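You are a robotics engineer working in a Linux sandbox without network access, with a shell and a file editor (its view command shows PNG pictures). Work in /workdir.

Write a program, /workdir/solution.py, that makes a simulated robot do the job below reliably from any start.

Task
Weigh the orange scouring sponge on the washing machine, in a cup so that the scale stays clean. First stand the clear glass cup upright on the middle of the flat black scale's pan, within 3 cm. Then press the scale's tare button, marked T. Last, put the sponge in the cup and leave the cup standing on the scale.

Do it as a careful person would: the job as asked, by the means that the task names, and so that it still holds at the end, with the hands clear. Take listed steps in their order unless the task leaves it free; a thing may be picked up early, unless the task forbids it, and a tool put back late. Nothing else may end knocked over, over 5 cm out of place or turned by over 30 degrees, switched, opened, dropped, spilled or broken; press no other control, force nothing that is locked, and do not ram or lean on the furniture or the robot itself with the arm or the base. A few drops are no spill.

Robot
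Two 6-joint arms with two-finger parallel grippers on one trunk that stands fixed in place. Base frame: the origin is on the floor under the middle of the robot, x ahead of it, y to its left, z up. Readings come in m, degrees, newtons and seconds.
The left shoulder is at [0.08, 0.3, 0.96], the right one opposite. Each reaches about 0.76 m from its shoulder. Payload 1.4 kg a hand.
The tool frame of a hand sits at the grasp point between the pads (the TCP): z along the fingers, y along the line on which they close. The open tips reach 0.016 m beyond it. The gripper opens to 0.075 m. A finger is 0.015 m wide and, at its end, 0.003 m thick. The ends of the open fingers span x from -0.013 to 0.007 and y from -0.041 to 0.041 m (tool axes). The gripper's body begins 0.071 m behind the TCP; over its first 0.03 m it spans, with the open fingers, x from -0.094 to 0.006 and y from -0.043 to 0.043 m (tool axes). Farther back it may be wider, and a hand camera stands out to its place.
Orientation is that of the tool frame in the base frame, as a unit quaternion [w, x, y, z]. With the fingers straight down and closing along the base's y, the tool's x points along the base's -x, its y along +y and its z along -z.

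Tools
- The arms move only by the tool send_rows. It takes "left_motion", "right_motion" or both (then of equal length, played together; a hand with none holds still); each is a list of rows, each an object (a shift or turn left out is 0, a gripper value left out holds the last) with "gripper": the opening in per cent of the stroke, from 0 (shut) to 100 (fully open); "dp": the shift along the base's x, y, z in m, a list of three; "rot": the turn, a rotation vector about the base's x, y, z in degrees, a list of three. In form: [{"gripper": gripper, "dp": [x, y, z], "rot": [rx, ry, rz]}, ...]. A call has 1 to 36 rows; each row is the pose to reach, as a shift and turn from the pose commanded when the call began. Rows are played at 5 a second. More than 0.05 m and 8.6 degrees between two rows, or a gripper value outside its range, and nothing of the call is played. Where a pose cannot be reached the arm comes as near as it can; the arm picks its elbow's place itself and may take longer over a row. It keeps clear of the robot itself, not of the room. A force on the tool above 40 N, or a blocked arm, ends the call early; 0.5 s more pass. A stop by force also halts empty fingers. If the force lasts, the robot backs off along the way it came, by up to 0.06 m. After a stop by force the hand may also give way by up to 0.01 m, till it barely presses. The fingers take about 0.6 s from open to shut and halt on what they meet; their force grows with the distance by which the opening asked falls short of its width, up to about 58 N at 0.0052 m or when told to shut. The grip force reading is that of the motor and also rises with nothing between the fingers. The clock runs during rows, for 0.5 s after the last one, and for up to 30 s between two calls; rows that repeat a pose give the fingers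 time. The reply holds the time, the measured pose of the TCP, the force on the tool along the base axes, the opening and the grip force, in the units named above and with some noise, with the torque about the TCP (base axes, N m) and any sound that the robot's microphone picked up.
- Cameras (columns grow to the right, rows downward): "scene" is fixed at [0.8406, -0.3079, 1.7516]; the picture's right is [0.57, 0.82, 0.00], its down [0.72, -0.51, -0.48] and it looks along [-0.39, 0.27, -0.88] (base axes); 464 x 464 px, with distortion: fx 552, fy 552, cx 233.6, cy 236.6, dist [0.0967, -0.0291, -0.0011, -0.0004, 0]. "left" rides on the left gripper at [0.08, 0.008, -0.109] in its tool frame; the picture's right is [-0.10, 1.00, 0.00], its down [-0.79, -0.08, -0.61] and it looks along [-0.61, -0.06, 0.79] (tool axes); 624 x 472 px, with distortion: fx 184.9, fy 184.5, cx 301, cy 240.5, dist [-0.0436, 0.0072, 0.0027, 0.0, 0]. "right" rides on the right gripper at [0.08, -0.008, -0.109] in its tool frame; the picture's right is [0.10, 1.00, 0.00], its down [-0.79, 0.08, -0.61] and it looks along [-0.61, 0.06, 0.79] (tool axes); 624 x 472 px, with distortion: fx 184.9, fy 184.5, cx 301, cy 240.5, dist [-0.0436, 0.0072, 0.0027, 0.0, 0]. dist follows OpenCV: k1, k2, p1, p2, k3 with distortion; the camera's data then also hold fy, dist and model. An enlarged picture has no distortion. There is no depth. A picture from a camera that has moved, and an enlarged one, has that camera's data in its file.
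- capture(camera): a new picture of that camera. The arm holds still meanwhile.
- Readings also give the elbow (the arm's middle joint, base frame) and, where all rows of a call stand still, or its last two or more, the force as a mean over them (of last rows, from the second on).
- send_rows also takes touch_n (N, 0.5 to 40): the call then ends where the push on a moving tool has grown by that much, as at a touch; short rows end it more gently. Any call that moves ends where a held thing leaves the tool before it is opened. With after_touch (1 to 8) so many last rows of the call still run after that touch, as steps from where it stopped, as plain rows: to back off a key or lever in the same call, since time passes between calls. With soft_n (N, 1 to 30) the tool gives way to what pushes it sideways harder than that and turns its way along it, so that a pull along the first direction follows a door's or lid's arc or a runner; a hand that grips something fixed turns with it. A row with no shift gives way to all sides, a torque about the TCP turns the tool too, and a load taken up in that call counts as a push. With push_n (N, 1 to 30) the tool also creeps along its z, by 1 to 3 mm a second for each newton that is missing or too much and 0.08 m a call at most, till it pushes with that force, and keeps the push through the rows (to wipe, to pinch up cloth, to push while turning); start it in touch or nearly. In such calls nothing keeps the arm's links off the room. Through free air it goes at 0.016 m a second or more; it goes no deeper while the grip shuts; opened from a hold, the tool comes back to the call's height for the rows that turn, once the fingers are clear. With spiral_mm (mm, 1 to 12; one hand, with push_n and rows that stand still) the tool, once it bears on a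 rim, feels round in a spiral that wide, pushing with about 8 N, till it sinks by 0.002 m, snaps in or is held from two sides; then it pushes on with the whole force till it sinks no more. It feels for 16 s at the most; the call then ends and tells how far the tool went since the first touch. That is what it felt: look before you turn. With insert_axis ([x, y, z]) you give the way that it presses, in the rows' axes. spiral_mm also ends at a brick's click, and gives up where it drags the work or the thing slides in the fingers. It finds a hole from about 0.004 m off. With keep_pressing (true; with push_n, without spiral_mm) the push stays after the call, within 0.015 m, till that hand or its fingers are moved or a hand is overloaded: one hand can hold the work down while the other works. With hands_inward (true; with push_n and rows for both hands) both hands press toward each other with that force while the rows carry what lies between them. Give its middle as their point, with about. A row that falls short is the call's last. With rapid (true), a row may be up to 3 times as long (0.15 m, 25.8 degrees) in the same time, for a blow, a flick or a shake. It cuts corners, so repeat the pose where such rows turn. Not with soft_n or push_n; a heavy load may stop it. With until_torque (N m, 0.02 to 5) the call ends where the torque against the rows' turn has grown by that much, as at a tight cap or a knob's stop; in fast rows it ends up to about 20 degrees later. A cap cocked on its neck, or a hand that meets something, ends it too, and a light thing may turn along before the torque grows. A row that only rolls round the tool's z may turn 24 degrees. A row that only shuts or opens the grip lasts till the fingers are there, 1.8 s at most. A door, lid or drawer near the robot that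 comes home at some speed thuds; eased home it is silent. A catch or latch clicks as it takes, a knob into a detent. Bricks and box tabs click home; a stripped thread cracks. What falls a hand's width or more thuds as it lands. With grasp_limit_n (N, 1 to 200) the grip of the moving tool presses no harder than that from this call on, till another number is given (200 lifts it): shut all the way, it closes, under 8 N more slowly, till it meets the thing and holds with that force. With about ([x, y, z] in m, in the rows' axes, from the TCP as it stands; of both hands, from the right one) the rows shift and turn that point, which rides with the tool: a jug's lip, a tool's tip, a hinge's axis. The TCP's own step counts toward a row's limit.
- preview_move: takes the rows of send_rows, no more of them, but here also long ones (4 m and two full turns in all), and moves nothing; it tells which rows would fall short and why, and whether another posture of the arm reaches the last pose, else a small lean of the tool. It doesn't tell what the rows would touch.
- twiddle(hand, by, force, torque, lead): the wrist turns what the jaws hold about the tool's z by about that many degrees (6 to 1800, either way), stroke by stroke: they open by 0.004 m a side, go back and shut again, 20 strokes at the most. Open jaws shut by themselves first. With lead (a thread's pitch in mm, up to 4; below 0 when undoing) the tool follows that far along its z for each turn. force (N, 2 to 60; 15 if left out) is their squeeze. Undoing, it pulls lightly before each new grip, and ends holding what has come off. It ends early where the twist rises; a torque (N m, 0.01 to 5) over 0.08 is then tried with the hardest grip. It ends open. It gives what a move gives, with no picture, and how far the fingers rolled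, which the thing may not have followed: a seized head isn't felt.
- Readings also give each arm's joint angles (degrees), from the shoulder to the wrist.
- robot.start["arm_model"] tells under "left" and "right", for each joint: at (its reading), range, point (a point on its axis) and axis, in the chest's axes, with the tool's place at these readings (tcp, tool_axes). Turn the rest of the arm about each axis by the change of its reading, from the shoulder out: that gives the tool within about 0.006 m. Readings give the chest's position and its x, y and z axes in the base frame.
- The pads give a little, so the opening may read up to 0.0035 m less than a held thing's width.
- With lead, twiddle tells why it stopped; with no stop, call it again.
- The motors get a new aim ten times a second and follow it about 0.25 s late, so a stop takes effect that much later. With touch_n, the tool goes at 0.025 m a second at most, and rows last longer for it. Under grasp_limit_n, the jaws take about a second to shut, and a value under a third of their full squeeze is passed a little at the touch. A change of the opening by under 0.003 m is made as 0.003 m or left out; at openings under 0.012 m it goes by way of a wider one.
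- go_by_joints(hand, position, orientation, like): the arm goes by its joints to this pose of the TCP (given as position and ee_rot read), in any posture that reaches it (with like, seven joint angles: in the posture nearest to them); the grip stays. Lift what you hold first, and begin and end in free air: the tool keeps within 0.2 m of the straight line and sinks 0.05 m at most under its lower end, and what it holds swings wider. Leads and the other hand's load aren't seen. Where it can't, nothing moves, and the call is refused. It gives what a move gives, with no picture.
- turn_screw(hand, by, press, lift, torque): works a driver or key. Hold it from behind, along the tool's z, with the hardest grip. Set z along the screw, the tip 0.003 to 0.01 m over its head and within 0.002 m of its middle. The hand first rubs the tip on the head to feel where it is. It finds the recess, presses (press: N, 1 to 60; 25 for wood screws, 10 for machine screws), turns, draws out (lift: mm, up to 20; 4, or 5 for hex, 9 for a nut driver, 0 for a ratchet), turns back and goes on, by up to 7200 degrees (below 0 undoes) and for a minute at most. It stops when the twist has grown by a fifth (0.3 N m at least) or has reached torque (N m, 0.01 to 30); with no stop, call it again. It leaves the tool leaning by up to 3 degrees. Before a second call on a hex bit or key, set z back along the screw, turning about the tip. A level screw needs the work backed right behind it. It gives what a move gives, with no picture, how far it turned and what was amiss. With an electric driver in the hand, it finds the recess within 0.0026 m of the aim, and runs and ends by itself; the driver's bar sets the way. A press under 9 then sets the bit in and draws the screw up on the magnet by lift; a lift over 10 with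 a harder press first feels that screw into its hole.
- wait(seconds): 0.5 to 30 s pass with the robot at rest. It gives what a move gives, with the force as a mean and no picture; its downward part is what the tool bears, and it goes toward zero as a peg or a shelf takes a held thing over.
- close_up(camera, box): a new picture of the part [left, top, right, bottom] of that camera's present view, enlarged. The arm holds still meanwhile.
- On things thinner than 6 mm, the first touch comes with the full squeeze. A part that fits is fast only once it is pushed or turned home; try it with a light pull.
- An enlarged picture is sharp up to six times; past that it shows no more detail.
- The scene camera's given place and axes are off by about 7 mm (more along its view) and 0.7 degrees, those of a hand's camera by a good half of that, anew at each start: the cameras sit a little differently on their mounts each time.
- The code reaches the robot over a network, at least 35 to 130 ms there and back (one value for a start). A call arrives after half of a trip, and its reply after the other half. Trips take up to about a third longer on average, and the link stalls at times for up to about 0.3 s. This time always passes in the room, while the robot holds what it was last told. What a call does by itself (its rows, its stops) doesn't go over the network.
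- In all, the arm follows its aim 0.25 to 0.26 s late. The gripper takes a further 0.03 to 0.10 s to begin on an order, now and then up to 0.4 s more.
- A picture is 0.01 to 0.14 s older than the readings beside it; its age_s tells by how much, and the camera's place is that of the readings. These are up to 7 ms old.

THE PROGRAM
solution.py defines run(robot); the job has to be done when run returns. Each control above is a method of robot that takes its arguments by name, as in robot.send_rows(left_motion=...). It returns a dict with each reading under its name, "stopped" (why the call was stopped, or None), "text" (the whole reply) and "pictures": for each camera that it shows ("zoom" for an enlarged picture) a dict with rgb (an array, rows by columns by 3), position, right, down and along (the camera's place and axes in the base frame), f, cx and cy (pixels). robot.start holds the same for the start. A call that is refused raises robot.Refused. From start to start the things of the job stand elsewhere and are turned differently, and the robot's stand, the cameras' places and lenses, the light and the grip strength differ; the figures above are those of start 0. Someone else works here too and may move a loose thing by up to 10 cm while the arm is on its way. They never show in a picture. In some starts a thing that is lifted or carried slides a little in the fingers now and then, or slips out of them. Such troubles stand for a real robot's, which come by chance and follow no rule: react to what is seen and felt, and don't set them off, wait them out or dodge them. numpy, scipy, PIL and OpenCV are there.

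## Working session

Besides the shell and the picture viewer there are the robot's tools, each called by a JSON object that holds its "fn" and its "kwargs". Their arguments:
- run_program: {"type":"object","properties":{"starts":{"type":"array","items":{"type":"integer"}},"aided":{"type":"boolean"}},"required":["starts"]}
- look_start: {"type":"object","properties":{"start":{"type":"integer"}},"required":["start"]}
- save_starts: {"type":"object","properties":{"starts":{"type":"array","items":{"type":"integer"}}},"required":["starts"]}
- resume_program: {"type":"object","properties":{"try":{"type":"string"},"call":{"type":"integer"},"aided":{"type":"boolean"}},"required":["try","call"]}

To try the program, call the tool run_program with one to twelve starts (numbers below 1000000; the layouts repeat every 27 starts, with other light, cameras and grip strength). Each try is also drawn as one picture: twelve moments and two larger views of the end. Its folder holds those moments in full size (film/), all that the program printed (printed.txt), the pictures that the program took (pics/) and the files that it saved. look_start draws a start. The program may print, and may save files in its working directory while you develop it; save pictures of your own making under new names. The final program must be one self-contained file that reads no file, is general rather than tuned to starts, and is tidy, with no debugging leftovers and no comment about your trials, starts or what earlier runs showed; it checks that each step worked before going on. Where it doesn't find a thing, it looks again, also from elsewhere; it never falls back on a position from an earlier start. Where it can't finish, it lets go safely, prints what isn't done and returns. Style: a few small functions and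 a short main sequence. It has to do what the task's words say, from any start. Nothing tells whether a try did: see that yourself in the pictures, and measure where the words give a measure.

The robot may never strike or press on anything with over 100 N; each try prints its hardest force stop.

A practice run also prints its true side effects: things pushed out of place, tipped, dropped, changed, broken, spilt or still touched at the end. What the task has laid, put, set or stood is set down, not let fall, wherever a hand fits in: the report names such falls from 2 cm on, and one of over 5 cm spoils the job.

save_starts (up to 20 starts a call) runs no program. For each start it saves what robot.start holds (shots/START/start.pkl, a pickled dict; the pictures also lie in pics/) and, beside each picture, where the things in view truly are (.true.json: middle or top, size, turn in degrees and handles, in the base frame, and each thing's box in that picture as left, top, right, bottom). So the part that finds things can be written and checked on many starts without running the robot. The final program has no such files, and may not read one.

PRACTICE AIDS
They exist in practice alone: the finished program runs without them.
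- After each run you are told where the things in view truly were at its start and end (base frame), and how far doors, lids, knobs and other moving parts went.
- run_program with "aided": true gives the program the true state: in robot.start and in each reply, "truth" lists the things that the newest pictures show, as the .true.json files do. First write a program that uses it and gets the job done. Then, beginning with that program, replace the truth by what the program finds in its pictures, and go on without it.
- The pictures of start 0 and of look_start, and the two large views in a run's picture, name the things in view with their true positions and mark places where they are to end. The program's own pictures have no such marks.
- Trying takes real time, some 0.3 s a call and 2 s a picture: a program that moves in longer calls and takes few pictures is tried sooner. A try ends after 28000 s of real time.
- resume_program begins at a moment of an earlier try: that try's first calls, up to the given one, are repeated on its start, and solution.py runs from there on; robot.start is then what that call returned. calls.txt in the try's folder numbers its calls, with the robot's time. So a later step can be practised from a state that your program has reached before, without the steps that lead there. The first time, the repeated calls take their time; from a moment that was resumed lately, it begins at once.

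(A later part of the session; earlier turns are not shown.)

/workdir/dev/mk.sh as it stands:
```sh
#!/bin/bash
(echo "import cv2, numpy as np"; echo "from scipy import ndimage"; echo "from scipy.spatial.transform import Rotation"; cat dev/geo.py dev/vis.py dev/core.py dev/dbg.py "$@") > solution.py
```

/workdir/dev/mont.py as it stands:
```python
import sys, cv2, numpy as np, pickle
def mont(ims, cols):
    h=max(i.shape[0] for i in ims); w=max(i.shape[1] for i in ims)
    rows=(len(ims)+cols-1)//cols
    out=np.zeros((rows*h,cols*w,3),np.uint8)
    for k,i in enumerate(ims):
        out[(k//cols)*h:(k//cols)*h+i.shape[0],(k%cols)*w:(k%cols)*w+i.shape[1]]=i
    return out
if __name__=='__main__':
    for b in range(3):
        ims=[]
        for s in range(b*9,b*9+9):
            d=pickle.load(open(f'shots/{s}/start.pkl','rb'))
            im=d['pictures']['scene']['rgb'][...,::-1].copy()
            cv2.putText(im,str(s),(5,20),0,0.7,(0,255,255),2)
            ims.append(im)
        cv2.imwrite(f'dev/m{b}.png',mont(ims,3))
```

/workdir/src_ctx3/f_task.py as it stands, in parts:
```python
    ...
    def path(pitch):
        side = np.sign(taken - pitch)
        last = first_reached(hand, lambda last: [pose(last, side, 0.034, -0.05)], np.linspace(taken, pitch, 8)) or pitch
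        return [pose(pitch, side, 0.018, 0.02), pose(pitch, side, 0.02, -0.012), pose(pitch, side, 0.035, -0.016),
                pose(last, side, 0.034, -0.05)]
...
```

```bash
cd /workdir && sed -n 420,720p solution.py
```

```text
        self.robot, self.side = robot, side
        self.chain = Chain(robot.start["arm_model"][side], np.array(robot.start["chest position"]))
        self.shift, self.offsets, self.mount = np.zeros(3), np.zeros(6), np.zeros(3)
        self.read(robot.start)
        self.aim, self.load, self.taken_at = (self.read_p, self.read_R), 0.0, None
        self.lens = reframe(robot.start["pictures"][side], self.read_R.T, -self.read_R.T @ self.read_p)

    @property
    def p(self):
        return self.chain.pose(self.chain.angles(self.read_p, self.read_R) + self.offsets)[0] + self.shift

    @property
    def R(self):
        return self.chain.pose(self.chain.angles(self.read_p, self.read_R) + self.offsets)[1]

    def correct(self, p, R):
        """Takes this to be the true pose: a tilt is put down to the wrist, a large turn to the first joint."""
        yaw = turn_between(self.R, R)[2]
        self.offsets[0] += yaw * (abs(yaw) > 6)
        change = self.angles(self.p + (self.R - R) @ self.chain.wrist, R) - self.angles(self.p, self.R)
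        self.offsets[3:] += change[1:4].sum(), change[4], change[5]
        self.shift += p - self.p

    def read(self, reply):
        self.read_p = np.array(reply[f"{self.side}_position"])
        self.read_R = Rotation.from_quat(np.roll(reply[f"{self.side}_ee_rot"], -1)).as_matrix()
        self.width, self.grip = reply[f"{self.side}_gripper_width"], reply[f"{self.side}_grasp_force"]
        self.heard = str(reply.get("heard"))

    def angles(self, p, R):
        return self.chain.angles(p - self.shift, R) - self.offsets

    def reaches(self, poses, room=5):
        """Whether every joint keeps that many degrees from its limits at these poses."""
        q = np.array([self.angles(*pose) for pose in poses])
        return min(np.min(q - self.chain.low), np.min(self.chain.high - q), 0.4 * q[:, 2].min()) > room

    def bearing(self, p):
        return np.degrees(np.arctan2(*(p - self.shift - self.chain.base)[1::-1]))

    def stretch(self, p):
        return apart(p - self.shift, self.chain.base)

    def send(self, rows, aim, **options):
        """Plays rows that end at this aim. True if they only stopped since something soft gave way between the fingers."""
        reply = self.robot.send_rows(**{f"{self.side}_motion": rows}, **options)
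        self.read(reply)
        self.stopped = reply["stopped"]
        self.aim = (self.read_p, self.read_R) if self.stopped else aim
        return "left the tool" in str(self.stopped) and self.width > 0.002

    def jaws(self, width, rows=3, **options):
        for _ in range(3):
            if not self.send([dict(gripper=100 * width / OPEN)] * rows, self.aim, **options):
                break

    def aims_to(self, p, R, step):
        """Poses to command for a straight move. Each joint is led by its friction's lag, and let go at the end."""
        way, rot = p - self.p, turn_between(self.R, R)
        n = int(np.clip(np.ceil(max(np.linalg.norm(way) / step, np.linalg.norm(rot) / 4)), 1, 28))
        path = np.array([self.angles(p - t * way, Rotation.from_rotvec(-t * rot, True).as_matrix() @ R)
                         for t in np.linspace(1, 0, n + 1)])
        lead = JOINT_LAG * np.tanh(np.diff(path, axis=0) * min(n, 4) / 0.25)
        last, aims = self.chain.angles(*self.aim), []
        for q in [path[0] + 0.8 * lead[0], *(path[1:] + lead), path[-1] + lead[-1], path[-1]]:
            q = np.clip(q - self.load * self.chain.sag(q), self.chain.low + 2, self.chain.high - 2)
            (p0, R0), (p1, R1) = self.chain.pose(last), self.chain.pose(q)
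            pieces = 1 + int(max(np.linalg.norm(p1 - p0) / 0.032, np.linalg.norm(turn_between(R0, R1)) / 6))
            aims += [self.chain.pose(between) for between in np.linspace(last, q, pieces + 1)[1:]]
            last = q
        return aims

    def move(self, p, R, step=0.025):
        for _ in range(3):
            (p0, R0), aims = self.aim, self.aims_to(p, R, step)
            rows = [dict(dp=(aim[0] - p0).tolist(), rot=turn_between(R0, aim[1]).tolist()) for aim in aims[:36]]
            if not self.send(rows, aims[len(rows) - 1]) and (self.stopped or len(rows) == len(aims)):
                break

    def settle(self, p, R, step=0.025, within=0.002):
        """Moves through free air until the hand is there, learning from its sag what load it bears."""
        p = self.chain.pose(self.chain.angles(p - self.shift, R))[0] + self.shift
        for _ in range(4):
            self.move(p, R, step)
            if self.stopped or np.linalg.norm(p - self.p) < within:
                break
            self.load = np.clip(self.load + 4.5 * (p - self.p)[2], -0.05, 0.5)

    def view(self):
        return reframe(self.lens, self.R, self.p + self.R @ self.mount)

    def look(self, points=None):
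        """A new picture with the camera's corrected place."""
        pic = take(self.robot, self.side, self.view(), points)
        now, on_tool = (np.c_[view["right"], view["down"], view["along"]] for view in (pic, self.lens))
        self.read_R = Rotation.from_matrix(now @ np.linalg.inv(on_tool)).as_matrix()
        self.read_p = pic["position"] - self.read_R @ self.lens["position"]
        return {**pic, **{k: self.view()[k] for k in ("position", "right", "down", "along")}}

    def finger_strokes(self):
        one = strokes(FINGER, 0.003) + [0, self.width / 2, 0]
        return placed((self.p, self.R), np.concatenate([one, one[:, ::-1] * [1, -1, 1]]))

    def measure_mount(self):
        """Finds how the camera sits on the hand from where it sees the fingers. True if it did."""
        pic = self.look(self.finger_strokes())
        lines = self.finger_strokes()
        reaches = [0.01, 0.006, 0.003, 0.002, 0.002]
        x, share = fit_edges(pic, colour_edge(pic), 0.06, lambda x: lines + x, [0.004] * 3, reaches)
        if share > 0.7:
            self.mount = self.mount - self.R.T @ x
        return share > 0.7

    def locate(self, scale, far=0.105):
        """Corrects the hand's pose by the scale's outline, looking that far for it. True if it was found."""
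        pic, p = self.look(), self.p
        lines, edge = in_view(pic, scale_strokes(scale, pic["position"])) - p, step_edge(log_colours(pic["rgb"]).mean(2))
        if len(lines) < 50:
            return False

        def model(x):
            return placed((p + x[:3], Rotation.from_rotvec(x[3:]).as_matrix()), lines)
        reaches = [0.025, 0.02, 0.012, 0.008, 0.004, 0.002, 0.001]
        for off in (0.0, far):
            spread = [0.01 + off / 4] * 3 + [0.01 if self.offsets.any() and not off else 0.03] * 3
            fits = [fit_edges(pic, edge, 0.12, model, spread, reaches, np.r_[start, 0, 0, 0])
                    for start in grid(np.zeros(3), off, 0.035).reshape(-1, 3)]
            x, share = max(fits, key=lambda fit: fit[1])
            if share > 0.65:
                break
        if share > 0.5:
            back = Rotation.from_rotvec(-x[3:]).as_matrix()
            self.correct(p - back @ x[:3], back @ self.R)
        return share > 0.5


# ---- Poses

def tool_axes(heading, pitch):
    """Fingers down, then tipped up toward `heading` by `pitch`."""
    return turn(UP, heading) @ turn([0, 1, 0], 180 - pitch)


def first_reached(hand, poses, choices, room=5):
    """The first choice for which the arm reaches all of poses(choice), or None."""
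    return next((choice for choice in choices if hand.reaches(poses(choice), room)), None)


def pinch_pose(edge, heading, pitch, depth):
    """Fingers reaching `depth` below a point on a thing's top edge, with what they cover centred on it."""
    R, slope = tool_axes(heading, pitch), np.radians(pitch)
    return edge + ahead(heading, (depth * np.tan(slope) - 0.014 * np.cos(slope)) / 2, 0, -depth) - R @ TIP, R


def raised(hand, pose, height):
    """The pose higher up and a little nearer to the shoulder."""
    return pose[0] + ahead(hand.bearing(pose[0]), -0.25 * height, 0, height), pose[1]


def lowest(R):
    """The least height of the TCP at which the hand's camera clears the scale."""
    return TOP + SCALE_HEIGHT + 0.018 - (R @ CAMERA)[2]


def hover(hand, place, back=0.03):
    """Brings the hand well above the things, to where its camera looks down at a place."""
    heading = hand.bearing(place)

    def pose(choice):
        return np.r_[place[:2], TOP + 0.18] - ahead(heading, back + choice[0]), tool_axes(heading, choice[1])
    choices = [(more, pitch) for more in np.arange(0, 0.5, 0.01) for pitch in range(20, 46, 2)]
    hand.move(*pose(first_reached(hand, lambda choice: [pose(choice)], choices, 7) or choices[0]))


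def park(hand):
    hand.move(hand.chain.base + [0.2, 0, 0.05], tool_axes(0, 15))


def free_hands(robot):
    """The arms that may be moved. One that stands tightly folded may lack the room to unfold, and is left alone."""
    hands = [Hand(robot, side) for side in ("left", "right")]
    return [hand for hand in hands if hand.angles(hand.p, hand.R)[2] < 135]


# ---- Finding the things

def survey(robot, hands):
    """Finds the scale and brings the nearer hand's camera into line with it."""
    for back, side in ((0.12, 0.0), (0.16, 0.05), (0.09, -0.04)):
        scale = spot_scale(Scene(robot), np.array([0.6, 0.0]), 0.55)
        for hand in hands:
            scale = scale or spot_scale(hand, hand.p + [0.3, 0, 0], 0.35)
        if scale is None:
            for hand in hands:
                hand.move(hand.chain.base + [0.2, side, 0.03 + back], tool_axes(0, 30))
            continue
        hand = min(hands, key=lambda hand: apart(hand.chain.base, scale[0]))
        hover(hand, scale[0] + [0, side, 0], back)
        if hand.measure_mount() and hand.locate(scale):
            return hand, scale
        park(hand)
    raise Unfinished("the scale was not found")


def guesses(hand, scale, spot, near):
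    """Places to look for a thing: where it was, where the scene camera has it, where the hand sees it from afar."""
    yield near
    for side in (0.0, 0.1, -0.05):
        park(hand)
        yield spot(Scene(hand.robot), scale[0], 0.33)
        hover(hand, scale[0] + [0, side, 0], 0.12)
        hand.locate(scale)
        yield spot(hand, scale[0], 0.28)


def seek_cup(hand, scale, near):
    """The pose of the glass, which stands upright unless it leans on the scale's edge."""
    def spot(camera, place, reach):
        return spot_cup(camera, scale, place, reach)
    for guess in guesses(hand, scale, spot, near):
        if guess is not None:
            hover(hand, guess + 0.25 * (scale[0] - guess))
            hand.locate(scale)
            cup = check_cup(hand, ground(scale, guess))
            cup = spot(hand, guess, 0.1) if cup is None else cup
            pose = spot_leaning_cup(hand, scale, guess, 0.12) if cup is None else (cup, UPRIGHT)
            if pose:
                return pose
    raise Unfinished("the glass is not to be seen standing")


def seek_sponge(hand, scale, near):
    def spot(camera, place, reach):
        return (spot_sponge(camera, place, reach) or [None])[0]
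    for guess in guesses(hand, scale, spot, near):
        if guess is not None:
            hover(hand, guess, 0.06)
            sponge = spot_sponge(hand, guess, 0.03) or spot_sponge(hand, guess, 0.12)
            if sponge:
                return sponge
    raise Unfinished("the sponge is not to be seen where it can be taken")


# ---- The glass

def rim_pose(hand, foot, pitch):
    heading = hand.bearing(foot)
    return pinch_pose(foot + ahead(heading, 0, -CUP_RADIUS, CUP_HEIGHT), heading, pitch, 0.021)


def steer_by_cup(hand, cup, least=0.37, slack=0.024, axes=UPRIGHT):
    """From close by, corrects the hand's place by the glass. False if that is no longer there."""
    seen = check_cup(hand, cup, least - 0.05, slack, axes)
    seen = None if seen is None else check_cup(hand, seen, least, 0.006, axes)
    if seen is None or apart(seen, cup) > 0.036:
        return False
    hand.shift += cup - seen
    return True


def flank_pose(hand, cup, back, up=0.0):
    """The open fingers that far short of the glass's middle, as low as the camera allows.

    The elbow stays all but straight and the hand closes in by tipping up, so that the arm keeps its posture."""
    heading = hand.bearing(cup)

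    def pose(pitch):
        R = tool_axes(heading, pitch)
        height = np.clip(lowest(R) - 0.003, TOP + 0.07, TOP + CUP_HEIGHT - 0.003)
        return np.r_[cup[:2], height] + ahead(heading, -back, 0, up), R
    most = np.interp(back, [0.012, 0.022, 0.055], [77, 76.3, 63])
    return pose(first_reached(hand, lambda pitch: [pose(pitch)], np.arange(60, most, 0.1), 4) or most)


def feel_flanks(hand):
    """Shuts the open fingers a little. True if they meet the glass at once."""
    hand.jaws(0.071, 5, grasp_limit_n=3)
    return hand.grip > 2 and hand.width > 0.0723


def pinch_flanks(hand, cup):
    """Closes in till both fingertips meet the glass, which is a little wider than they open. True if they hold it."""
    hand.jaws(OPEN)
    for back, up, least, slack in ((0.07, 0.065, 0.47, 0.024), (0.055, 0.02, 0.4, 0.015),
                                   (0.042, 0, 0.37, 0.012), (0.033, 0, 0.37, 0.009)):
        hand.settle(*flank_pose(hand, cup, back, up), step=0.012, within=0.003)
        if not steer_by_cup(hand, cup, least, slack):
            return False
    hand.settle(*flank_pose(hand, cup, 0.031), step=0.004)
    for back in (0.022, 0.017, 0.012):
        hand.move(*flank_pose(hand, cup, back), step=0.002)
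        if feel_flanks(hand):
            return True
        hand.jaws(OPEN)
    return False


def open_wide(hand):
    """Opens the fingers fully. The gripper may leave out so small a step; it then goes by way of a firmer grip."""
    hand.jaws(OPEN)
    for force in (25, 40):
```

```bash
cd /workdir && sed -n 720,1045p solution.py
```

```text
    for force in (25, 40):
        if hand.grip > 2:
            hand.jaws(0.066, grasp_limit_n=force)
            hand.jaws(OPEN)


def leave_flanks(hand):
    """Backs out downward, since the tapered glass would hang in fingers that rose."""
    heading = hand.bearing(hand.p)
    for _ in range(3):
        open_wide(hand)
        hand.move(hand.p + ahead(heading, -0.016, 0, -0.011), turn(ahead(heading, 0, 1), 4.5) @ hand.R, step=0.005)
        if not feel_flanks(hand):
            break
    open_wide(hand)
    hand.move(hand.p + ahead(heading, -0.015), hand.R)
    hand.move(hand.p + ahead(heading, -0.015, 0, 0.05), hand.R)


def draw_nearer(hand, scale, cup):
    """Draws a glass that is too far for a grip on its rim toward the robot, clear of the scale."""
    if pinch_flanks(hand, cup):
        heading = hand.bearing(cup)
        way = first_reached(hand, lambda way: [rim_pose(hand, cup - ahead(heading, way), 55)], np.arange(0.03, 0.07, 0.005))
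        pulls = [ahead(heading + side, -(way or 0.07)) for side in sorted(range(-75, 76, 5), key=abs)]
        pull = max(pulls, key=lambda pull: min(off_scale(scale, cup + pull), CUP_FOOT + 0.03))
        hand.move(hand.p + pull + 0.002 * UP, hand.R, step=0.004)
        cup = cup + pull
    leave_flanks(hand)
    return cup


def stroke_nearer(hand, scale, cup):
    """Strokes a glass that the fingers cannot hold toward the robot with the side of the sponge, then puts that back."""
    def pose(back, aside, up=0.0):
        heading = hand.bearing(cup)
        return np.r_[cup[:2], TOP + 0.099] + ahead(heading, -back, side * aside, up), tool_axes(heading, 74)

    def stroked(side):
        return cup + ahead(hand.bearing(cup), -0.008, -0.03 * side)
    side = max((-1, 1), key=lambda side: off_scale(scale, stroked(side)))
    if take_sponge(hand, seek_sponge(hand, scale, None), short=0.02):
        hand.move(*pose(0.13, 0.07, 0.07), step=0.015)
        for _ in range(4):
            hand.settle(*pose(0.075, 0.075, 0.03), step=0.012, within=0.003)
            seen = check_cup(hand, cup, 0.35, 0.024)
            if seen is None or hand.grip < 3 or hand.stretch(seen) < 0.765:
                break
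            cup = seen
            hand.settle(*pose(0.034, 0.07), step=0.008)
            hand.move(*pose(0.034, 0.045), step=0.004)
            hand.move(*pose(0.074, 0.02), step=0.003)
            hand.move(*pose(0.08, 0.04, 0.02), step=0.008)
            cup = stroked(side)
        hand.move(*pose(0.13, 0.07, 0.07), step=0.015)
        put_back(hand)
    return cup


def nudge_cup(hand, scale, foot, axes):
    """Pushes a leaning glass off the scale's edge, by the raised side of its foot so that it does not topple.

    The hand leans away from the glass and keeps over the scale. Returns where the glass should be now."""
    out, tilt = unit(axes[:, 2] * [1, 1, 0]), np.arccos(axes[2, 2])
    heel, way = foot - CUP_FOOT * axes @ out, 2 * CUP_FOOT * np.cos(tilt) - SCALE_HEIGHT / np.tan(tilt) + 0.018
    display = placed(scale, np.r_[DISPLAY[0], 0])
    heading = min(hand.bearing(heel) + np.array([-12, 12]), key=lambda to: apart(heel - ahead(to, 0.15), display))

    def pose(pitch, along, up=0.0):
        R = turn(np.cross(out, UP), 22) @ tool_axes(heading, pitch)
        p = np.r_[heel[:2], scale[0][2] + 0.007] + along * out - R @ TIP
        return np.r_[p[:2], max(p[2], lowest(R)) + up], R
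    pitch = first_reached(hand, lambda pitch: [pose(pitch, -0.03, 0.11), pose(pitch, way)], range(28, 56)) or 56
    hand.jaws(0, grasp_limit_n=10)
    hand.move(*pose(pitch, -0.03, 0.11))
    hand.settle(*pose(pitch, -0.03, 0.05), step=0.012, within=0.003)
    if steer_by_cup(hand, foot, axes=axes):
        hand.settle(*pose(pitch, -0.022), step=0.012)
        hand.move(*pose(pitch, way), step=0.004)
        hand.move(*pose(pitch, way - 0.03, 0.02), step=0.006)
    hand.move(*pose(pitch, -0.02, 0.11))
    return ground(scale, heel + (way + CUP_FOOT) * out)


def carry_cup(hand, scale, cup, pan, pitch):
    """Takes the glass by its rim and stands it on the pan. Returns where it should be now."""
    grip = rim_pose(hand, cup, pitch)
    hand.jaws(0.034)
    hand.settle(*raised(hand, grip, 0.04), within=0.003)
    if not steer_by_cup(hand, cup, 0.45):
        return cup
    hand.move(*grip, step=0.008)
    hand.jaws(0, 5, grasp_limit_n=45)
    grip = hand.p, grip[1]
    hand.taken_at, hand.load = grip, CUP_MASS
    lift, (p, R) = raised(hand, grip, pan[2] + 0.017 - ground(scale, cup)[2]), rim_pose(hand, pan, pitch)
    if hand.width > 0.002:
        hand.settle(*lift, step=0.012, within=0.005)
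    if hand.width > 0.002 and hand.p[2] > lift[0][2] - 0.007:
        hand.settle(np.r_[p[:2], lift[0][2]], R, step=0.012, within=0.004)
        hand.locate(scale, far=0.035)
        foot = check_cup(hand, pan + hand.p - p, 0.3)
        p = p if foot is None else hand.p + pan - foot
    else:
        p, R = np.r_[hand.p[:2], grip[0][2]], hand.R
    if hand.width > 0.002:
        hand.move(p + 0.008 * UP, R, step=0.005)
        hand.move(p - 0.001 * UP, R, step=0.004)
        hand.load = 0.0
        hand.move(hand.p - 0.001 * UP, R)
    release(hand, 0.03)
    return ground(scale, hand.p + ahead(hand.bearing(hand.p), 0.01, CUP_RADIUS))


def release(hand, width):
    hand.jaws(width)
    hand.load, hand.taken_at = 0.0, None
    hand.move(*raised(hand, (hand.p, hand.R), 0.045), step=0.012)


def stand_cup(hand, scale, cup, within):
    """Sees to it that the glass stands that near the pan's middle, and returns its foot."""
    pan = placed(scale, PAN)
    for attempt in range(14):
        cup, axes = seek_cup(hand, scale, cup)
        if axes is not UPRIGHT:
            cup = nudge_cup(hand, scale, cup, axes)
            continue
        if apart(cup, pan) < within:
            return cup
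        pitch = first_reached(hand, lambda pitch: [raised(hand, rim_pose(hand, foot, pitch), height)
                                                   for foot in (cup, pan) for height in (0, 0.04)], range(25, 68))
        if pitch:
            cup = carry_cup(hand, scale, cup, pan, pitch)
        elif hand.stretch(cup) > 0.81:
            raise Unfinished("the glass is out of reach")
        elif hand.stretch(cup) > (0.775 if attempt % 5 == 3 else 0.795):
            cup = stroke_nearer(hand, scale, cup)
        else:
            cup = draw_nearer(hand, scale, cup)
    raise Unfinished("the glass does not stand on the middle of the pan")


# ---- The tare button

def press_tare(hand, scale):
    button = placed(scale, TARE)

    def pose(pitch, height):
        R = tool_axes(hand.bearing(button), pitch)
        return button + height * UP - R @ TIP, R
    pitch = first_reached(hand, lambda pitch: [pose(pitch, 0), pose(pitch, 0.12)], range(30, 56)) or 56
    hand.move(*pose(pitch, 0.12))
    hand.jaws(0, grasp_limit_n=10)
    for depth in (0.008, 0.014, 0.02, 0.026):
        hand.move(*pose(pitch, 0.06), step=0.015)
        hand.locate(scale)
        hand.settle(*pose(pitch, 0.008), step=0.015)
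        hand.move(*pose(pitch, -depth), step=0.004)
        clicked = "click" in hand.heard
        if clicked:
            break
    hand.move(*pose(pitch, 0.12), step=0.015)
    if not clicked:
        raise Unfinished("the tare button did not click")


# ---- The sponge

def take_sponge(hand, sponge, short=0.0):
    """Pinches the sponge across its thickness, that far short of its middle, and lifts it.

    Returns the hand's pitch and the sponge's near lower edge in tool axes, or None."""
    top, radial = sponge[0], hand.bearing(sponge[0])
    along = radial + (np.degrees(np.arctan2(sponge[1][1, 1], sponge[1][0, 1])) - radial + 90) % 180 - 90

    def pose(pitch, back=0.0, up=0.0):
        """At the edge of its reach the hand stands more askew, and the fingers turn the sponge as they slide in."""
        skew = np.interp(pitch, [45, 58], [20, 30])
        heading = along + np.clip(radial - along, -skew, skew)
        depth = min(0.022, pinch_pose(top, heading, pitch, 0)[0][2] - lowest(tool_axes(heading, pitch)))
        slide = depth * np.tan(np.radians(pitch)) / 2
        p, R = pinch_pose(top + ahead(heading, slide) - ahead(along, slide + short), heading, pitch, depth)
        return raised(hand, (p + back * (depth + 0.006) * R[:, 2] / R[2, 2], R), up)
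    pitch = first_reached(hand, lambda pitch: [pose(pitch), pose(pitch, up=0.075)], range(10, 70))
    if pitch is None:
        raise Unfinished("the sponge is out of reach")
    hand.jaws(np.interp(pitch, [30, 58], [0.055, 0.06]))
    hand.move(*pose(pitch, 1, 0.075))
    hand.settle(*pose(pitch, 1, np.interp(pitch, [30, 58], [0.012, 0.07])), step=0.015, within=0.003)
    seen = spot_sponge(hand, top, 0.015)
    if seen is None or apart(seen[0], top) > 0.02:
        hand.move(*pose(pitch, 1, 0.075))
        return None
    top = seen[0]
    hand.settle(*pose(pitch, 1), step=0.01)
    hand.move(*pose(pitch), step=0.005)
    hand.jaws(0.018, grasp_limit_n=200)
    lengthwise = unit(np.cross(hand.R[:, 1], UP))
    hand.taken_at, edge = pose(pitch), hand.R.T @ (top - SPONGE_LENGTH / 2 * lengthwise - SPONGE_HEIGHT * UP - hand.p)
    hand.move(*pose(pitch, up=0.075), step=0.012)
    if hand.grip > 3:
        return pitch, edge * [1, 0, 1]
    put_back(hand)


def mouth_pose(cup, heading, pitch, forward, up):
    """The TCP that far beyond the middle of the glass's mouth, and that high over it."""
    return cup + ahead(heading, forward, 0, CUP_HEIGHT + up), tool_axes(heading, pitch)


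def insert_sponge(hand, cup, heading, taken, edge):
    """Lowers the held sponge, tipped so that its near lower edge leads, till it rests cornerwise in the glass's mouth."""
    def pose(pitch, height):
        tip = np.radians(2 * (pitch - taken))
        p, R = mouth_pose(cup, heading, pitch, -0.035 * np.cos(tip), height - 0.035 * np.sin(tip))
        return p - R @ edge, R
    wanted = min(taken + 45, 84)
    pitch = first_reached(hand, lambda pitch: [pose(pitch, 0.05), pose(pitch, 0)],
                          sorted(range(taken + 10, 86), key=lambda pitch: abs(pitch - wanted)))
    if pitch is None:
        raise Unfinished("the glass is out of reach with the sponge")
    p, R = pose(pitch, 0.05)
    partly = Rotation.from_rotvec(0.4 * turn_between(hand.R, R), True).as_matrix() @ hand.R
    hand.move(np.r_[(0.6 * hand.p + 0.4 * p)[:2], p[2] + 0.005], partly, step=0.015)
    hand.settle(p, R, step=0.015, within=0.003)
    if not steer_by_cup(hand, cup):
        return put_back(hand)
    hand.settle(*pose(pitch, 0.036), step=0.005)
    hand.move(*pose(pitch, -0.008), step=0.004)
    release(hand, 0.055)


def turn_sponge(hand, cup, heading):
    """Takes a new grip on the sponge that rests cornerwise in the glass's mouth, turns it onto its end and lowers it in."""
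    def grip(pitch, up=0.0):
        return mouth_pose(cup, heading, pitch, 0.017, 0.026 + up)

    def turned(by, depth):
        """The sponge's end is over the middle of the mouth, its lowest edge that deep in it."""
        cos, sin = np.cos(np.radians(43 + by)), np.sin(np.radians(43 + by))
        p, R = mouth_pose(cup, heading, pitch + by, 0.002 + 0.054 * cos, 0.054 * sin + 0.03 * cos - depth)
        return np.r_[p[:2], max(p[2], lowest(R) + 0.008)], R
    pitch = first_reached(hand, lambda pitch: [grip(pitch), grip(pitch, 0.03)], range(25, 66)) or 66
    by = min(47, 90 - pitch)
    hand.jaws(0.066)
    hand.settle(*raised(hand, grip(pitch), 0.055), within=0.003)
    if not steer_by_cup(hand, cup):
        return
    hand.move(*grip(pitch), step=0.008)
    hand.jaws(0.018, grasp_limit_n=200)
    hand.move(*turned(17, 0.008), step=0.006)
    hand.move(*turned(by, 0.006), step=0.006)
    hand.move(*turned(by, 0.044), step=0.004)
    release(hand, 0.05)


def push_sponge(hand, cup, heading):
    """Presses the sponge farther down into the glass with the sides of the fingers."""
    def pose(up):
        p, R = mouth_pose(cup, heading, 65, 0.008, up)
        return p - R @ TIP, R
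    hand.settle(*pose(0.055), within=0.003)
    hand.jaws(0.016)
    if steer_by_cup(hand, cup):
        hand.move(*pose(0.035), step=0.005)
        hand.load = -0.3
        hand.move(*pose(-0.006), step=0.004)
        hand.load = 0.0
        hand.move(*pose(0.055), step=0.012)


def put_sponge(hand, scale, cup):
    """Sees to it that the sponge is down in the glass, and the glass still on the middle of the pan."""
    near, heading = None, hand.bearing(cup)
    for _ in range(10):
        cup = stand_cup(hand, scale, cup, within=0.024)
        filled, out = sponge_at_cup(hand, cup)
        if filled < 0.12:
            sponge = seek_sponge(hand, scale, near)
            near, grip = sponge[0], take_sponge(hand, sponge)
            heading = max(hand.bearing(cup) + np.array([-12, 12]), key=lambda way: apart(cup - ahead(way, 0.12), near))
            if grip:
                insert_sponge(hand, cup, heading, *grip)
        elif out > 0.09:
            turn_sponge(hand, cup, heading)
        elif out > 0.02:
            push_sponge(hand, cup, heading)
        else:
            return
    raise Unfinished("the sponge is not down in the glass")


def put_back(hand):
    """Sets what the hand still holds down where it took it."""
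    if hand.taken_at:
        p, R = hand.taken_at
        height = max(0.0, hand.p[2] - p[2])
        hand.move(*raised(hand, (p, R), height), step=0.012)
        hand.move(p + min(height, 0.065) * UP, R, step=0.008)
        hand.move(p, R, step=0.006)
        release(hand, hand.width + 0.025)


def run(robot):
    hands = free_hands(robot)
    to_do = ["stand the glass on the scale", "press tare", "put the sponge in the glass"]
    try:
        for hand in hands:
            park(hand)
        hand, scale = survey(robot, hands)
        cup = stand_cup(hand, scale, spot_cup(Scene(robot), scale, scale[0], 0.33), within=0.014)
        to_do.pop(0)
        press_tare(hand, scale)
        to_do.pop(0)
        put_sponge(hand, scale, cup)
        print("Done: the sponge is in the glass on the tared scale.")
    except (Unfinished, robot.Refused) as trouble:
        print(f"Not done: {', '.join(to_do)} ({trouble}).")
    for hand in hands:
        put_back(hand)
        park(hand)
```

```bash
cd /workdir; cat src/note.py; cat mk.sh; cat dev/sum.py; cat dev/show.py; ls runs | tail -15
```

```text
import pickle
LOG, TRUE, LINES = [], {}, []
VERBOSE = ()
mm = lambda v: ",".join(str(int(round(1000 * a))) for a in np.atleast_1d(v))
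def _truth(reply):
    for t in reply.get("truth") or []:
        if not (t["name"] == "tumbler" and "top" in t): TRUE[t["name"]] = t
_take = take
def take(robot, camera, view, points=None):
    class Spy:
        def capture(self, **k): r = robot.capture(**k); _truth(r); return r
        def close_up(self, **k): r = robot.close_up(**k); _truth(r); return r
    return _take(Spy(), camera, view, points)
def say(*a):
    LINES.append(" ".join(map(str, a))); open("notes.txt", "w").write("\n".join(LINES) + "\n")
def note(tag, pic, cam, place=None, *vals):
    if tag == "reply":
        _truth(pic); cam.last = pic
        if hasattr(cam, "aim"):
            qa, qm = cam.chain.angles(*cam.aim), cam.chain.angles(cam.read_p, cam.read_R); cup = TRUE.get("tumbler")
            open("trace.txt", "a").write(f"{len(LINES)} t{pic.get('clock')} p {mm(cam.p)} p-aim {mm(cam.read_p - cam.aim[0])} load {mm(cam.load)} dq {np.round(qm - qa, 1)} q {np.round(qm)} J {pic[cam.side + '_joint angles']} w {mm(cam.width)}\n")
        if pic.get("stopped") or pic.get("heard"): say("   !", pic.get("clock"), str(pic.get("stopped"))[:70], pic.get("heard"), "w", mm(cam.width))
        return
    ish = isinstance(cam, Hand); out = [tag, "H" if ish else "S", *[round(float(v), 2) for v in vals]]
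    cup, sp, bk = TRUE.get("tumbler"), TRUE.get("scouring sponge"), TRUE.get("soap basket")
    if tag == "cup": out += ["at", mm(place)] + (["err", mm(place + [0, 0, 0.046] - cup["centre"]), "tilt", cup["tilt"]] if cup else [])
    elif tag == "sponge": out += ["at", mm(place)] + (["err", mm(place - [0, 0, 0.032] - sp["centre"])] if sp else [])
    elif tag == "scale": out += ["at", mm(place)]
    elif place is not None: out += ["off", mm(cam.p - place), "w", mm(cam.width), "g", cam.last[cam.side + "_grasp_force"], "F", np.round(cam.last[cam.side + "_wrist_force"]), "L", mm(cam.load)]
    if sp and cup and tag in ("held", "into", "poke", "fill", "turn"):
        A = turn(UP, cam.bearing(np.array(cup["centre"]))) if ish else np.eye(3); rim = np.array(cup["centre"]) + [0, 0, 0.046]
        out += ["| sp", mm(A.T @ (sp["centre"] - rim)), "top", mm(sp["top_z"] - rim[2]), "cup", mm(cup["centre"]), cup["tilt"]]
    if sp and bk and tag in ("sdown", "slift"):
        out += ["| sp-tcp", mm(cam.R.T @ (sp["centre"] - cam.p)), "bk", mm(bk["centre"]), bk["yaw"]]
    say(*out)
    if pic is not None:
        LOG.append(dict(tag=tag, pic={**pic, "rgb": cv2.imencode(".png", pic["rgb"])[1]}, truth=dict(TRUE), place=place, vals=vals, **(dict(p=cam.p, R=cam.R, width=cam.width) if ish else {})))
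_run = run
def run(robot):
    try: _run(robot)
    finally: pickle.dump(LOG, open("log.pkl", "wb"))
#!/bin/bash
cd /workdir
if [ "$1" = final ]; then cat src/[a-f]_*.py | grep -v '^ *note(' > solution.py
else cat src/[a-f]_*.py src/note.py "${@:2}" > solution.py; fi
python3 -c "import ast;ast.parse(open('solution.py').read())" && wc -l solution.py
import sys,glob,re,numpy as np
# compact view of runs: tag sequence, stops, side contact
for d in sorted(glob.glob(f'/workdir/runs/{sys.argv[1]}_start*'),key=lambda d:int(d.split('start')[-1])):
    try: L=open(d+'/notes.txt').read().splitlines()
    except Exception: print(d,'no notes'); continue
    out=[]
    for l in L:
        w=l.split()
        if w[0]=='!': out.append('['+('click' if 'click' in l else 'thud' if 'thud' in l else ('left%s'%w[-1]) if 'left the' in l else 'BLOCK' if 'blocked' in l else l[4:60])+']')
        elif w[0]=='cup' and float(w[2])<.48: out.append('c'+w[2][1:])
        elif w[0]=='locate' and float(w[2])<.62: out.append('L'+w[2][1:])
        elif w[0]=='mount' and float(w[2])<.75: out.append('M'+w[2][1:])
        elif w[0]=='sponge' and (float(w[2])<.8 or float(w[3])<.7): out.append(f's{w[1]}{w[2]}/{w[3]}')
        elif w[0]=='rim': out.append(f'rim{w[2][:-2]}w{w[6]}')
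        elif w[0] in('stroke','drag','drag2','carry','press','sgrip','poke','cups'): out.append(w[0])
        elif w[0] in('into','turn') and '|' in l: out.append(w[0][0]+'('+l.split('| sp ')[1].split()[0]+')'+('' if w[-1]=='0' else 'T'+w[-1]))
        elif w[0] in('into','turn'): out.append(w[0][0])
        elif w[0]=='fill': out.append(f'fill{w[2]}/{w[3]}')
    print(d.split('_')[-1],' '.join(out))
import sys,pickle,cv2,numpy as np
sys.path.insert(0,'/workdir/dev')
from mont import mont
# usage: show.py tags|indices(comma) cols size RUN...
tags=sys.argv[1].split(','); S=int(sys.argv[3]); ims=[]
for run in sys.argv[4:]:
  for i,l in enumerate(pickle.load(open(f'runs/{run}/log.pkl','rb'))):
    if tags!=['all'] and l['tag'] not in tags and str(i) not in tags: continue
    rgb=l['pic']['rgb']; rgb=cv2.imdecode(rgb,1) if rgb.ndim<3 else rgb
    im=(255*(rgb[...,::-1]/255.)**0.75).astype(np.uint8)
    h,w=im.shape[:2]; k=S/max(h,w); im=cv2.resize(im,None,fx=k,fy=k,interpolation=cv2.INTER_AREA if k<1 else cv2.INTER_CUBIC)
    im=cv2.resize(im,(S,int(S*0.76))) if h!=w else np.pad(cv2.resize(im,(int(S*0.76),)*2),((0,0),(0,S-int(S*0.76)),(0,0)))
    cv2.putText(im,f"{run[9:]} {i} {l['tag']}",(4,16),0,0.5,(0,255,255),1); ims.append(im)
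cv2.imwrite('dev/m.png',mont(ims,int(sys.argv[2])))
061_start91
062_start91
063_start91
064_start312
064_start313
064_start314
064_start315
064_start316
064_start317
064_start318
064_start319
064_start320
064_start321
064_start322
064_start323
```

```bash
cd /workdir && ls runs/064_start314 runs/064_start314/pics | head -150; sed -n 1,80p runs/064_start314/calls.txt; ls dev
```

```text
runs/064_start314:
calls.txt
film
film.png
pics
printed.txt
solution.py

runs/064_start314/pics:
000_left.json
000_left.png
000_right.json
000_right.png
000_scene.json
000_scene.png
003_scene.json
003_scene.png
004_scene.json
004_scene.png
006_zoom.json
006_zoom.png
007_right.json
007_right.png
008_scene.json
008_scene.png
009_zoom.json
009_zoom.png
010_zoom.json
010_zoom.png
012_right.json
012_right.png
013_zoom.json
013_zoom.png
021_zoom.json
021_zoom.png
022_zoom.json
022_zoom.png
028_zoom.json
028_zoom.png
029_zoom.json
029_zoom.png
039_right.json
039_right.png
040_zoom.json
040_zoom.png
044_zoom.json
044_zoom.png
045_zoom.json
045_zoom.png
056_right.json
056_right.png
057_zoom.json
057_zoom.png
061_zoom.json
061_zoom.png
062_zoom.json
062_zoom.png
072_right.json
072_right.png
073_zoom.json
073_zoom.png
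080_zoom.json
080_zoom.png
081_zoom.json
081_zoom.png
091_right.json
091_right.png
092_zoom.json
092_zoom.png
097_zoom.json
097_zoom.png
098_zoom.json
098_zoom.png
108_right.json
108_right.png
109_zoom.json
109_zoom.png
117_zoom.json
117_zoom.png
118_zoom.json
118_zoom.png
127_right.json
127_right.png
128_zoom.json
128_zoom.png
132_zoom.json
132_zoom.png
141_right.json
141_right.png
142_zoom.json
142_zoom.png
146_zoom.json
146_zoom.png
147_zoom.json
147_zoom.png
156_right.json
156_right.png
157_zoom.json
157_zoom.png
159_scene.json
159_scene.png
160_zoom.json
160_zoom.png
162_zoom.json
162_zoom.png
168_zoom.json
168_zoom.png
179_zoom.json
179_zoom.png
186_zoom.json
186_zoom.png
195_right.json
195_right.png
196_zoom.json
196_zoom.png
202_zoom.json
202_zoom.png
203_zoom.json
203_zoom.png
212_right.json
212_right.png
213_zoom.json
213_zoom.png
219_zoom.json
219_zoom.png
220_zoom.json
220_zoom.png
229_right.json
229_right.png
230_zoom.json
230_zoom.png
234_zoom.json
234_zoom.png
235_zoom.json
235_zoom.png
244_right.json
244_right.png
245_zoom.json
245_zoom.png
251_zoom.json
251_zoom.png
252_zoom.json
252_zoom.png
260_right.json
260_right.png
261_zoom.json
261_zoom.png
267_zoom.json
267_zoom.png
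268_zoom.json
1 2.4 s send_rows
2 4.8 s send_rows
3 4.8 s capture
4 4.9 s capture
5 9.0 s send_rows
6 9.1 s close_up
7 9.1 s capture
8 9.2 s capture
9 9.3 s close_up
10 11.3 s close_up
11 14.1 s send_rows
12 14.2 s capture
13 14.3 s close_up
14 15.7 s send_rows
15 19.1 s send_rows
16 20.5 s send_rows
17 21.8 s send_rows
18 23.2 s send_rows
19 23.2 s close_up
20 24.0 s close_up
21 26.2 s send_rows
22 27.5 s send_rows
23 28.9 s send_rows
24 30.3 s send_rows
25 30.4 s close_up
26 30.8 s close_up
27 32.1 s send_rows
28 34.3 s send_rows
29 35.9 s send_rows
30 37.0 s send_rows
31 38.4 s send_rows
32 40.1 s send_rows
33 42.3 s send_rows
34 42.3 s capture
35 42.4 s close_up
36 43.9 s send_rows
37 47.5 s send_rows
38 47.6 s close_up
39 48.4 s close_up
40 49.8 s send_rows
41 52.0 s send_rows
42 53.6 s send_rows
43 55.4 s send_rows
44 56.8 s send_rows
45 58.6 s send_rows
46 60.5 s send_rows
47 60.6 s capture
48 60.7 s close_up
49 62.1 s send_rows
50 65.8 s send_rows
51 65.8 s close_up
52 66.6 s close_up
53 67.9 s send_rows
54 69.9 s send_rows
55 71.5 s send_rows
56 72.8 s send_rows
57 74.4 s send_rows
58 76.1 s send_rows
59 78.1 s send_rows
60 78.2 s capture
61 78.2 s close_up
62 79.7 s send_rows
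63 83.1 s send_rows
64 84.7 s send_rows
65 86.1 s send_rows
66 87.7 s send_rows
67 87.7 s close_up
68 88.5 s close_up
69 89.8 s send_rows
70 91.8 s send_rows
71 93.3 s send_rows
72 94.5 s send_rows
73 95.9 s send_rows
74 97.6 s send_rows
75 99.6 s send_rows
76 99.6 s capture
77 99.7 s close_up
78 101.2 s send_rows
79 104.7 s send_rows
80 106.1 s send_rows
armlib.py
bl.py
cal.py
cal2.py
cal3.py
cases.pkl
clr.py
core.py
d_see_old.py
dbg.py
drag.py
e1.py
e10.py
e11.py
e12.py
e13.py
e14.py
e15.py
e16.py
e17.py
e18.py
e19.py
e2.py
e20.py
e21.py
e22.py
e23.py
e24.py
e3.py
e4.py
e5.py
e6.py
e7.py
e8.py
e9.py
env.py
env2.py
fing.py
fing2.py
fit0.py
geo.py
hook.py
kin.py
m.png
m0.png
m1.png
m2.png
mk.sh
mont.py
obs.pkl
ov.py
par.py
r2.py
reach.py
see.py
show.py
sum.py
t1.py
t2.py
t20.py
t21.py
t22.py
t23.py
t24.py
t25.py
t26.py
t27.py
t28.py
t29.py
t3.py
t30.py
t31.py
t4.py
t5.py
t6.py
t7.py
tab.py
tab2.py
task.py
util.py
vis.py
```

```bash
cd /workdir && cat > dev/pm.py <<'E'
import sys,cv2,numpy as np,glob,os
sys.path.insert(0,'/workdir/dev')
from mont import mont
# usage: pm.py RUN cols size idx,idx,...
run=sys.argv[1]; S=int(sys.argv[3]); ims=[]
for i in sys.argv[4].split(','):
    for f in sorted(glob.glob(f'runs/{run}/pics/{int(i):03d}_*.png')):
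        im=cv2.imread(f); im=(255*(im/255.)**0.75).astype(np.uint8)
        h,w=im.shape[:2]
        im=cv2.resize(im,(S,int(S*0.76)),interpolation=cv2.INTER_AREA) if h!=w else np.pad(cv2.resize(im,(int(S*0.76),)*2),((0,0),(0,S-int(S*0.76)),(0,0)))
        cv2.putText(im,os.path.basename(f)[:-4],(4,16),0,0.5,(0,255,255),1); ims.append(im)
cv2.imwrite('dev/m.png',mont(ims,int(sys.argv[2])))
E
python3 dev/pm.py 064_start314 4 400 12,13,21,22,28,29,39,40,44,45,61,62; bash mk.sh dbg
```

```text
1117 solution.py
```

View /workdir/dev/m.png

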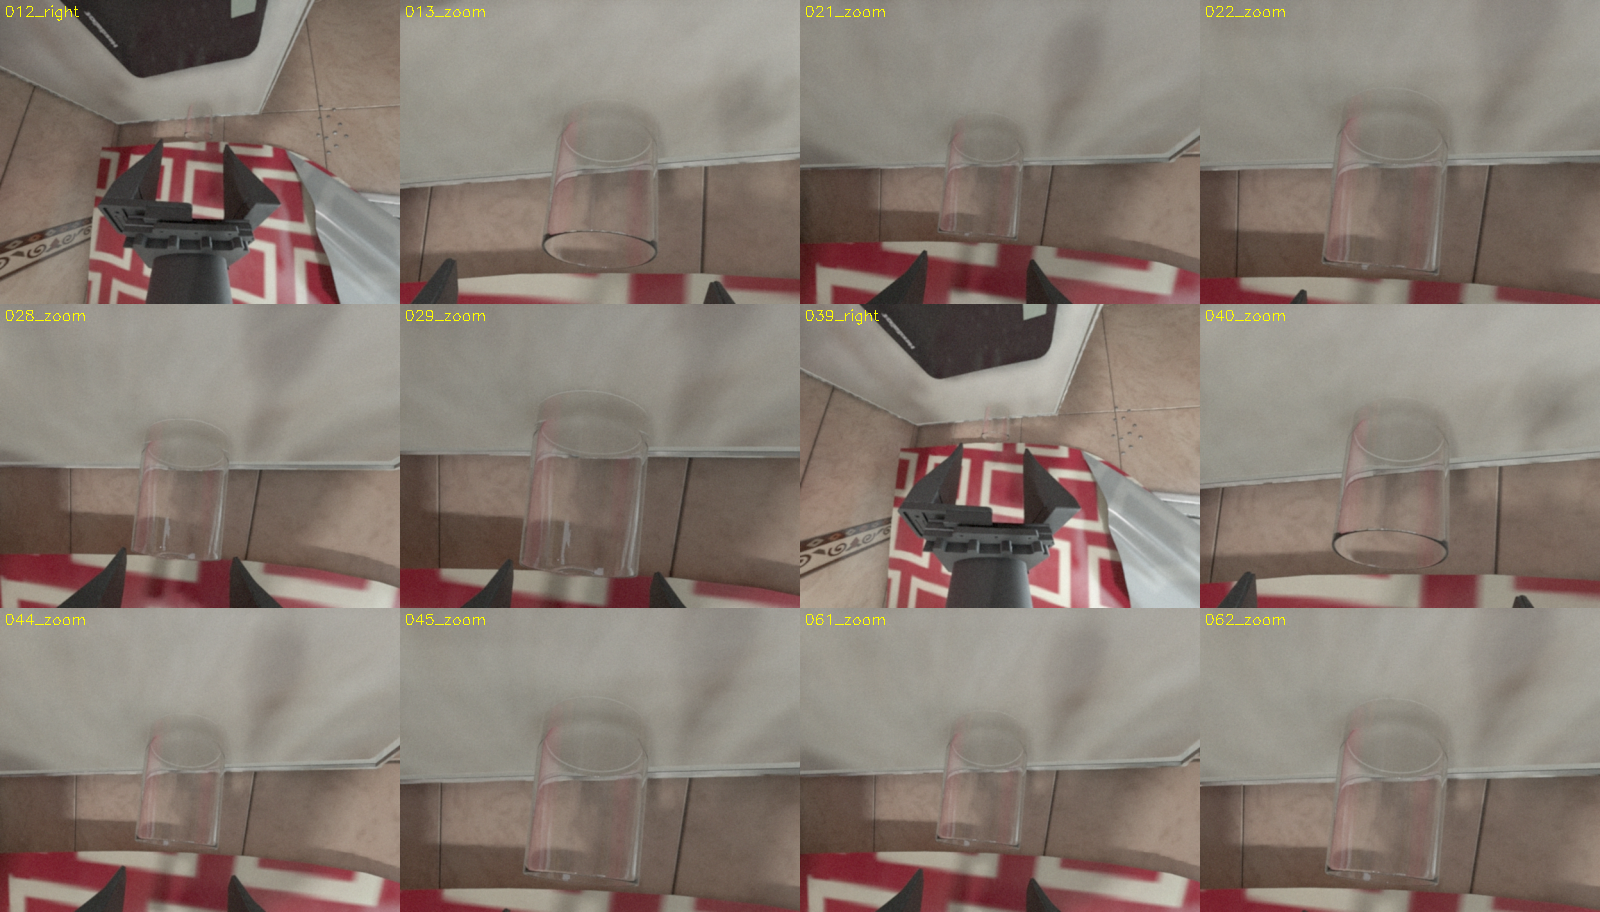

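{"fn": "run_program", "kwargs": {"starts": [314,321], "aided": true}}

```text
start 314: the program ran to its end; ended at 321 s after 224 calls; force stops 0; side effects: none; picture: runs/065_start314/film.png
truly, at the start (base frame, m): tumbler middle [0.759, 0.02, 0.896], turned -12.0 degrees; kitchen scale pan top [0.6, -0.147, 0.868], turned -135.0 degrees; kitchen scale tare button middle [0.487, -0.112, 0.869], slid to -0.0 (shut 0.0, open 0.002); scouring sponge middle [0.5, -0.255, 0.884]; tumbler top [0.759, 0.02, 0.862], turned -12.0 degrees; hand soap bottle middle [0.461, -0.359, 0.922], turned -135.0 degrees; soap basket middle [0.5, -0.257, 0.88], turned -123.0 degrees; hand soap pump middle [0.448, -0.372, 1.025], slid to -0.0 (shut 0.0, open 0.013); washing powder box middle [0.527, -0.416, 0.956], turned -135.0 degrees; kitchen scale middle [0.587, -0.134, 0.859], turned -135.0 degrees; washing machine programme dial middle [0.463, -0.031, 0.768], turned to 0.0 degrees (shut 0.0, open 300.0); rag box middle [0.693, -0.46, 0.951], turned -135.0 degrees; detergent drawer middle [0.644, 0.068, 0.767], slid to -0.0 (shut 0.0, open 0.13)
truly, at the end (base frame, m): tumbler middle [0.6, -0.146, 0.914], turned -40.0 degrees; kitchen scale pan top [0.6, -0.147, 0.868], turned -135.0 degrees; kitchen scale tare button middle [0.487, -0.113, 0.869], slid to -0.0 (shut 0.0, open 0.002); scouring sponge middle [0.6, -0.146, 0.92]; tumbler top [0.6, -0.146, 0.88], turned -40.0 degrees; hand soap pump middle [0.448, -0.372, 1.025], slid to -0.0 (shut 0.0, open 0.013); hand soap bottle middle [0.461, -0.359, 0.922], turned -135.0 degrees; washing machine start button middle [0.288, -0.211, 0.776], slid to -0.0 (shut 0.0, open 0.004); soap basket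 middle [0.5, -0.257, 0.88], turned -123.0 degrees; washing powder box middle [0.527, -0.416, 0.956], turned -135.0 degrees; kitchen scale middle [0.587, -0.134, 0.859], turned -135.0 degrees; washing machine programme dial middle [0.463, -0.031, 0.768], turned to 0.0 degrees (shut 0.0, open 300.0)
truly, parts that move: kitchen scale tare button slides from 0 (shut) to 2 (open) mm: -0 at the start, -0 to 2 on the way, -0 at the end; hand soap pump slides from 0 (shut) to 13 (open) mm: -0 at the start, -0 to -0 on the way, -0 at the end; washing machine programme dial turns from 0 (shut) to 300 (open) degrees: 0 at the start, 0 to 0 on the way, 0 at the end; detergent drawer slides from 0 (shut) to 130 (open) mm: -0 at the start, -0 to -0 on the way, -0 at the end; washing machine door turns from 0 (shut) to 92 (open) degrees: -0 at the start, -0 to -0 on the way, -0 at the end; washing machine start button slides from 0 (shut) to 4 (open) mm: -0 at the start, -0 to -0 on the way, -0 at the end
Done: the sponge is in the glass on the tared scale.

start 321: the program ran to its end; ended at 173 s after 118 calls; force stops 0; side effects: none; picture: runs/065_start321/film.png
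truly, at the start (base frame, m): tumbler middle [0.689, -0.019, 0.896], turned -133.0 degrees; kitchen scale pan top [0.6, -0.147, 0.868], turned -135.0 degrees; kitchen scale tare button middle [0.487, -0.112, 0.869], slid to -0.0 (shut 0.0, open 0.002); scouring sponge middle [0.5, -0.255, 0.884]; tumbler top [0.689, -0.019, 0.862], turned -133.0 degrees; hand soap bottle middle [0.461, -0.359, 0.922], turned -135.0 degrees; soap basket middle [0.5, -0.257, 0.88], turned -123.0 degrees; hand soap pump middle [0.448, -0.372, 1.025], slid to -0.0 (shut 0.0, open 0.013); washing powder box middle [0.527, -0.416, 0.956], turned -135.0 degrees; kitchen scale middle [0.587, -0.134, 0.859], turned -135.0 degrees; washing machine programme dial middle [0.463, -0.031, 0.768], turned to 0.0 degrees (shut 0.0, open 300.0); rag box middle [0.693, -0.46, 0.951], turned -135.0 degrees; detergent drawer middle [0.644, 0.068, 0.767], slid to -0.0 (shut 0.0, open 0.13)
truly, at the end (base frame, m): tumbler middle [0.603, -0.147, 0.914], turned -142.0 degrees; kitchen scale pan top [0.6, -0.147, 0.868], turned -135.0 degrees; kitchen scale tare button middle [0.487, -0.112, 0.869], slid to -0.0 (shut 0.0, open 0.002); scouring sponge middle [0.602, -0.148, 0.921]; tumbler top [0.603, -0.147, 0.88], turned -142.0 degrees; hand soap pump middle [0.448, -0.372, 1.025], slid to -0.0 (shut 0.0, open 0.013); hand soap bottle middle [0.461, -0.359, 0.922], turned -135.0 degrees; washing machine start button middle [0.288, -0.211, 0.776], slid to -0.0 (shut 0.0, open 0.004); soap basket middle [0.5, -0.257, 0.88], turned -123.0 degrees; washing powder box middle [0.527, -0.416, 0.956], turned -135.0 degrees; kitchen scale middle [0.587, -0.134, 0.859], turned -135.0 degrees; washing machine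 programme dial middle [0.463, -0.031, 0.768], turned to 0.0 degrees (shut 0.0, open 300.0)
truly, parts that move: kitchen scale tare button slides from 0 (shut) to 2 (open) mm: -0 at the start, -0 to 2 on the way, -0 at the end; hand soap pump slides from 0 (shut) to 13 (open) mm: -0 at the start, -0 to -0 on the way, -0 at the end; washing machine programme dial turns from 0 (shut) to 300 (open) degrees: 0 at the start, 0 to 0 on the way, 0 at the end; detergent drawer slides from 0 (shut) to 130 (open) mm: -0 at the start, -0 to -0 on the way, -0 at the end; washing machine start button slides from 0 (shut) to 4 (open) mm: -0 at the start, -0 to -0 on the way, -0 at the end; washing machine door turns from 0 (shut) to 92 (open) degrees: -0 at the start, -0 to -0 on the way, -0 at the end
Done: the sponge is in the glass on the tared scale.
```

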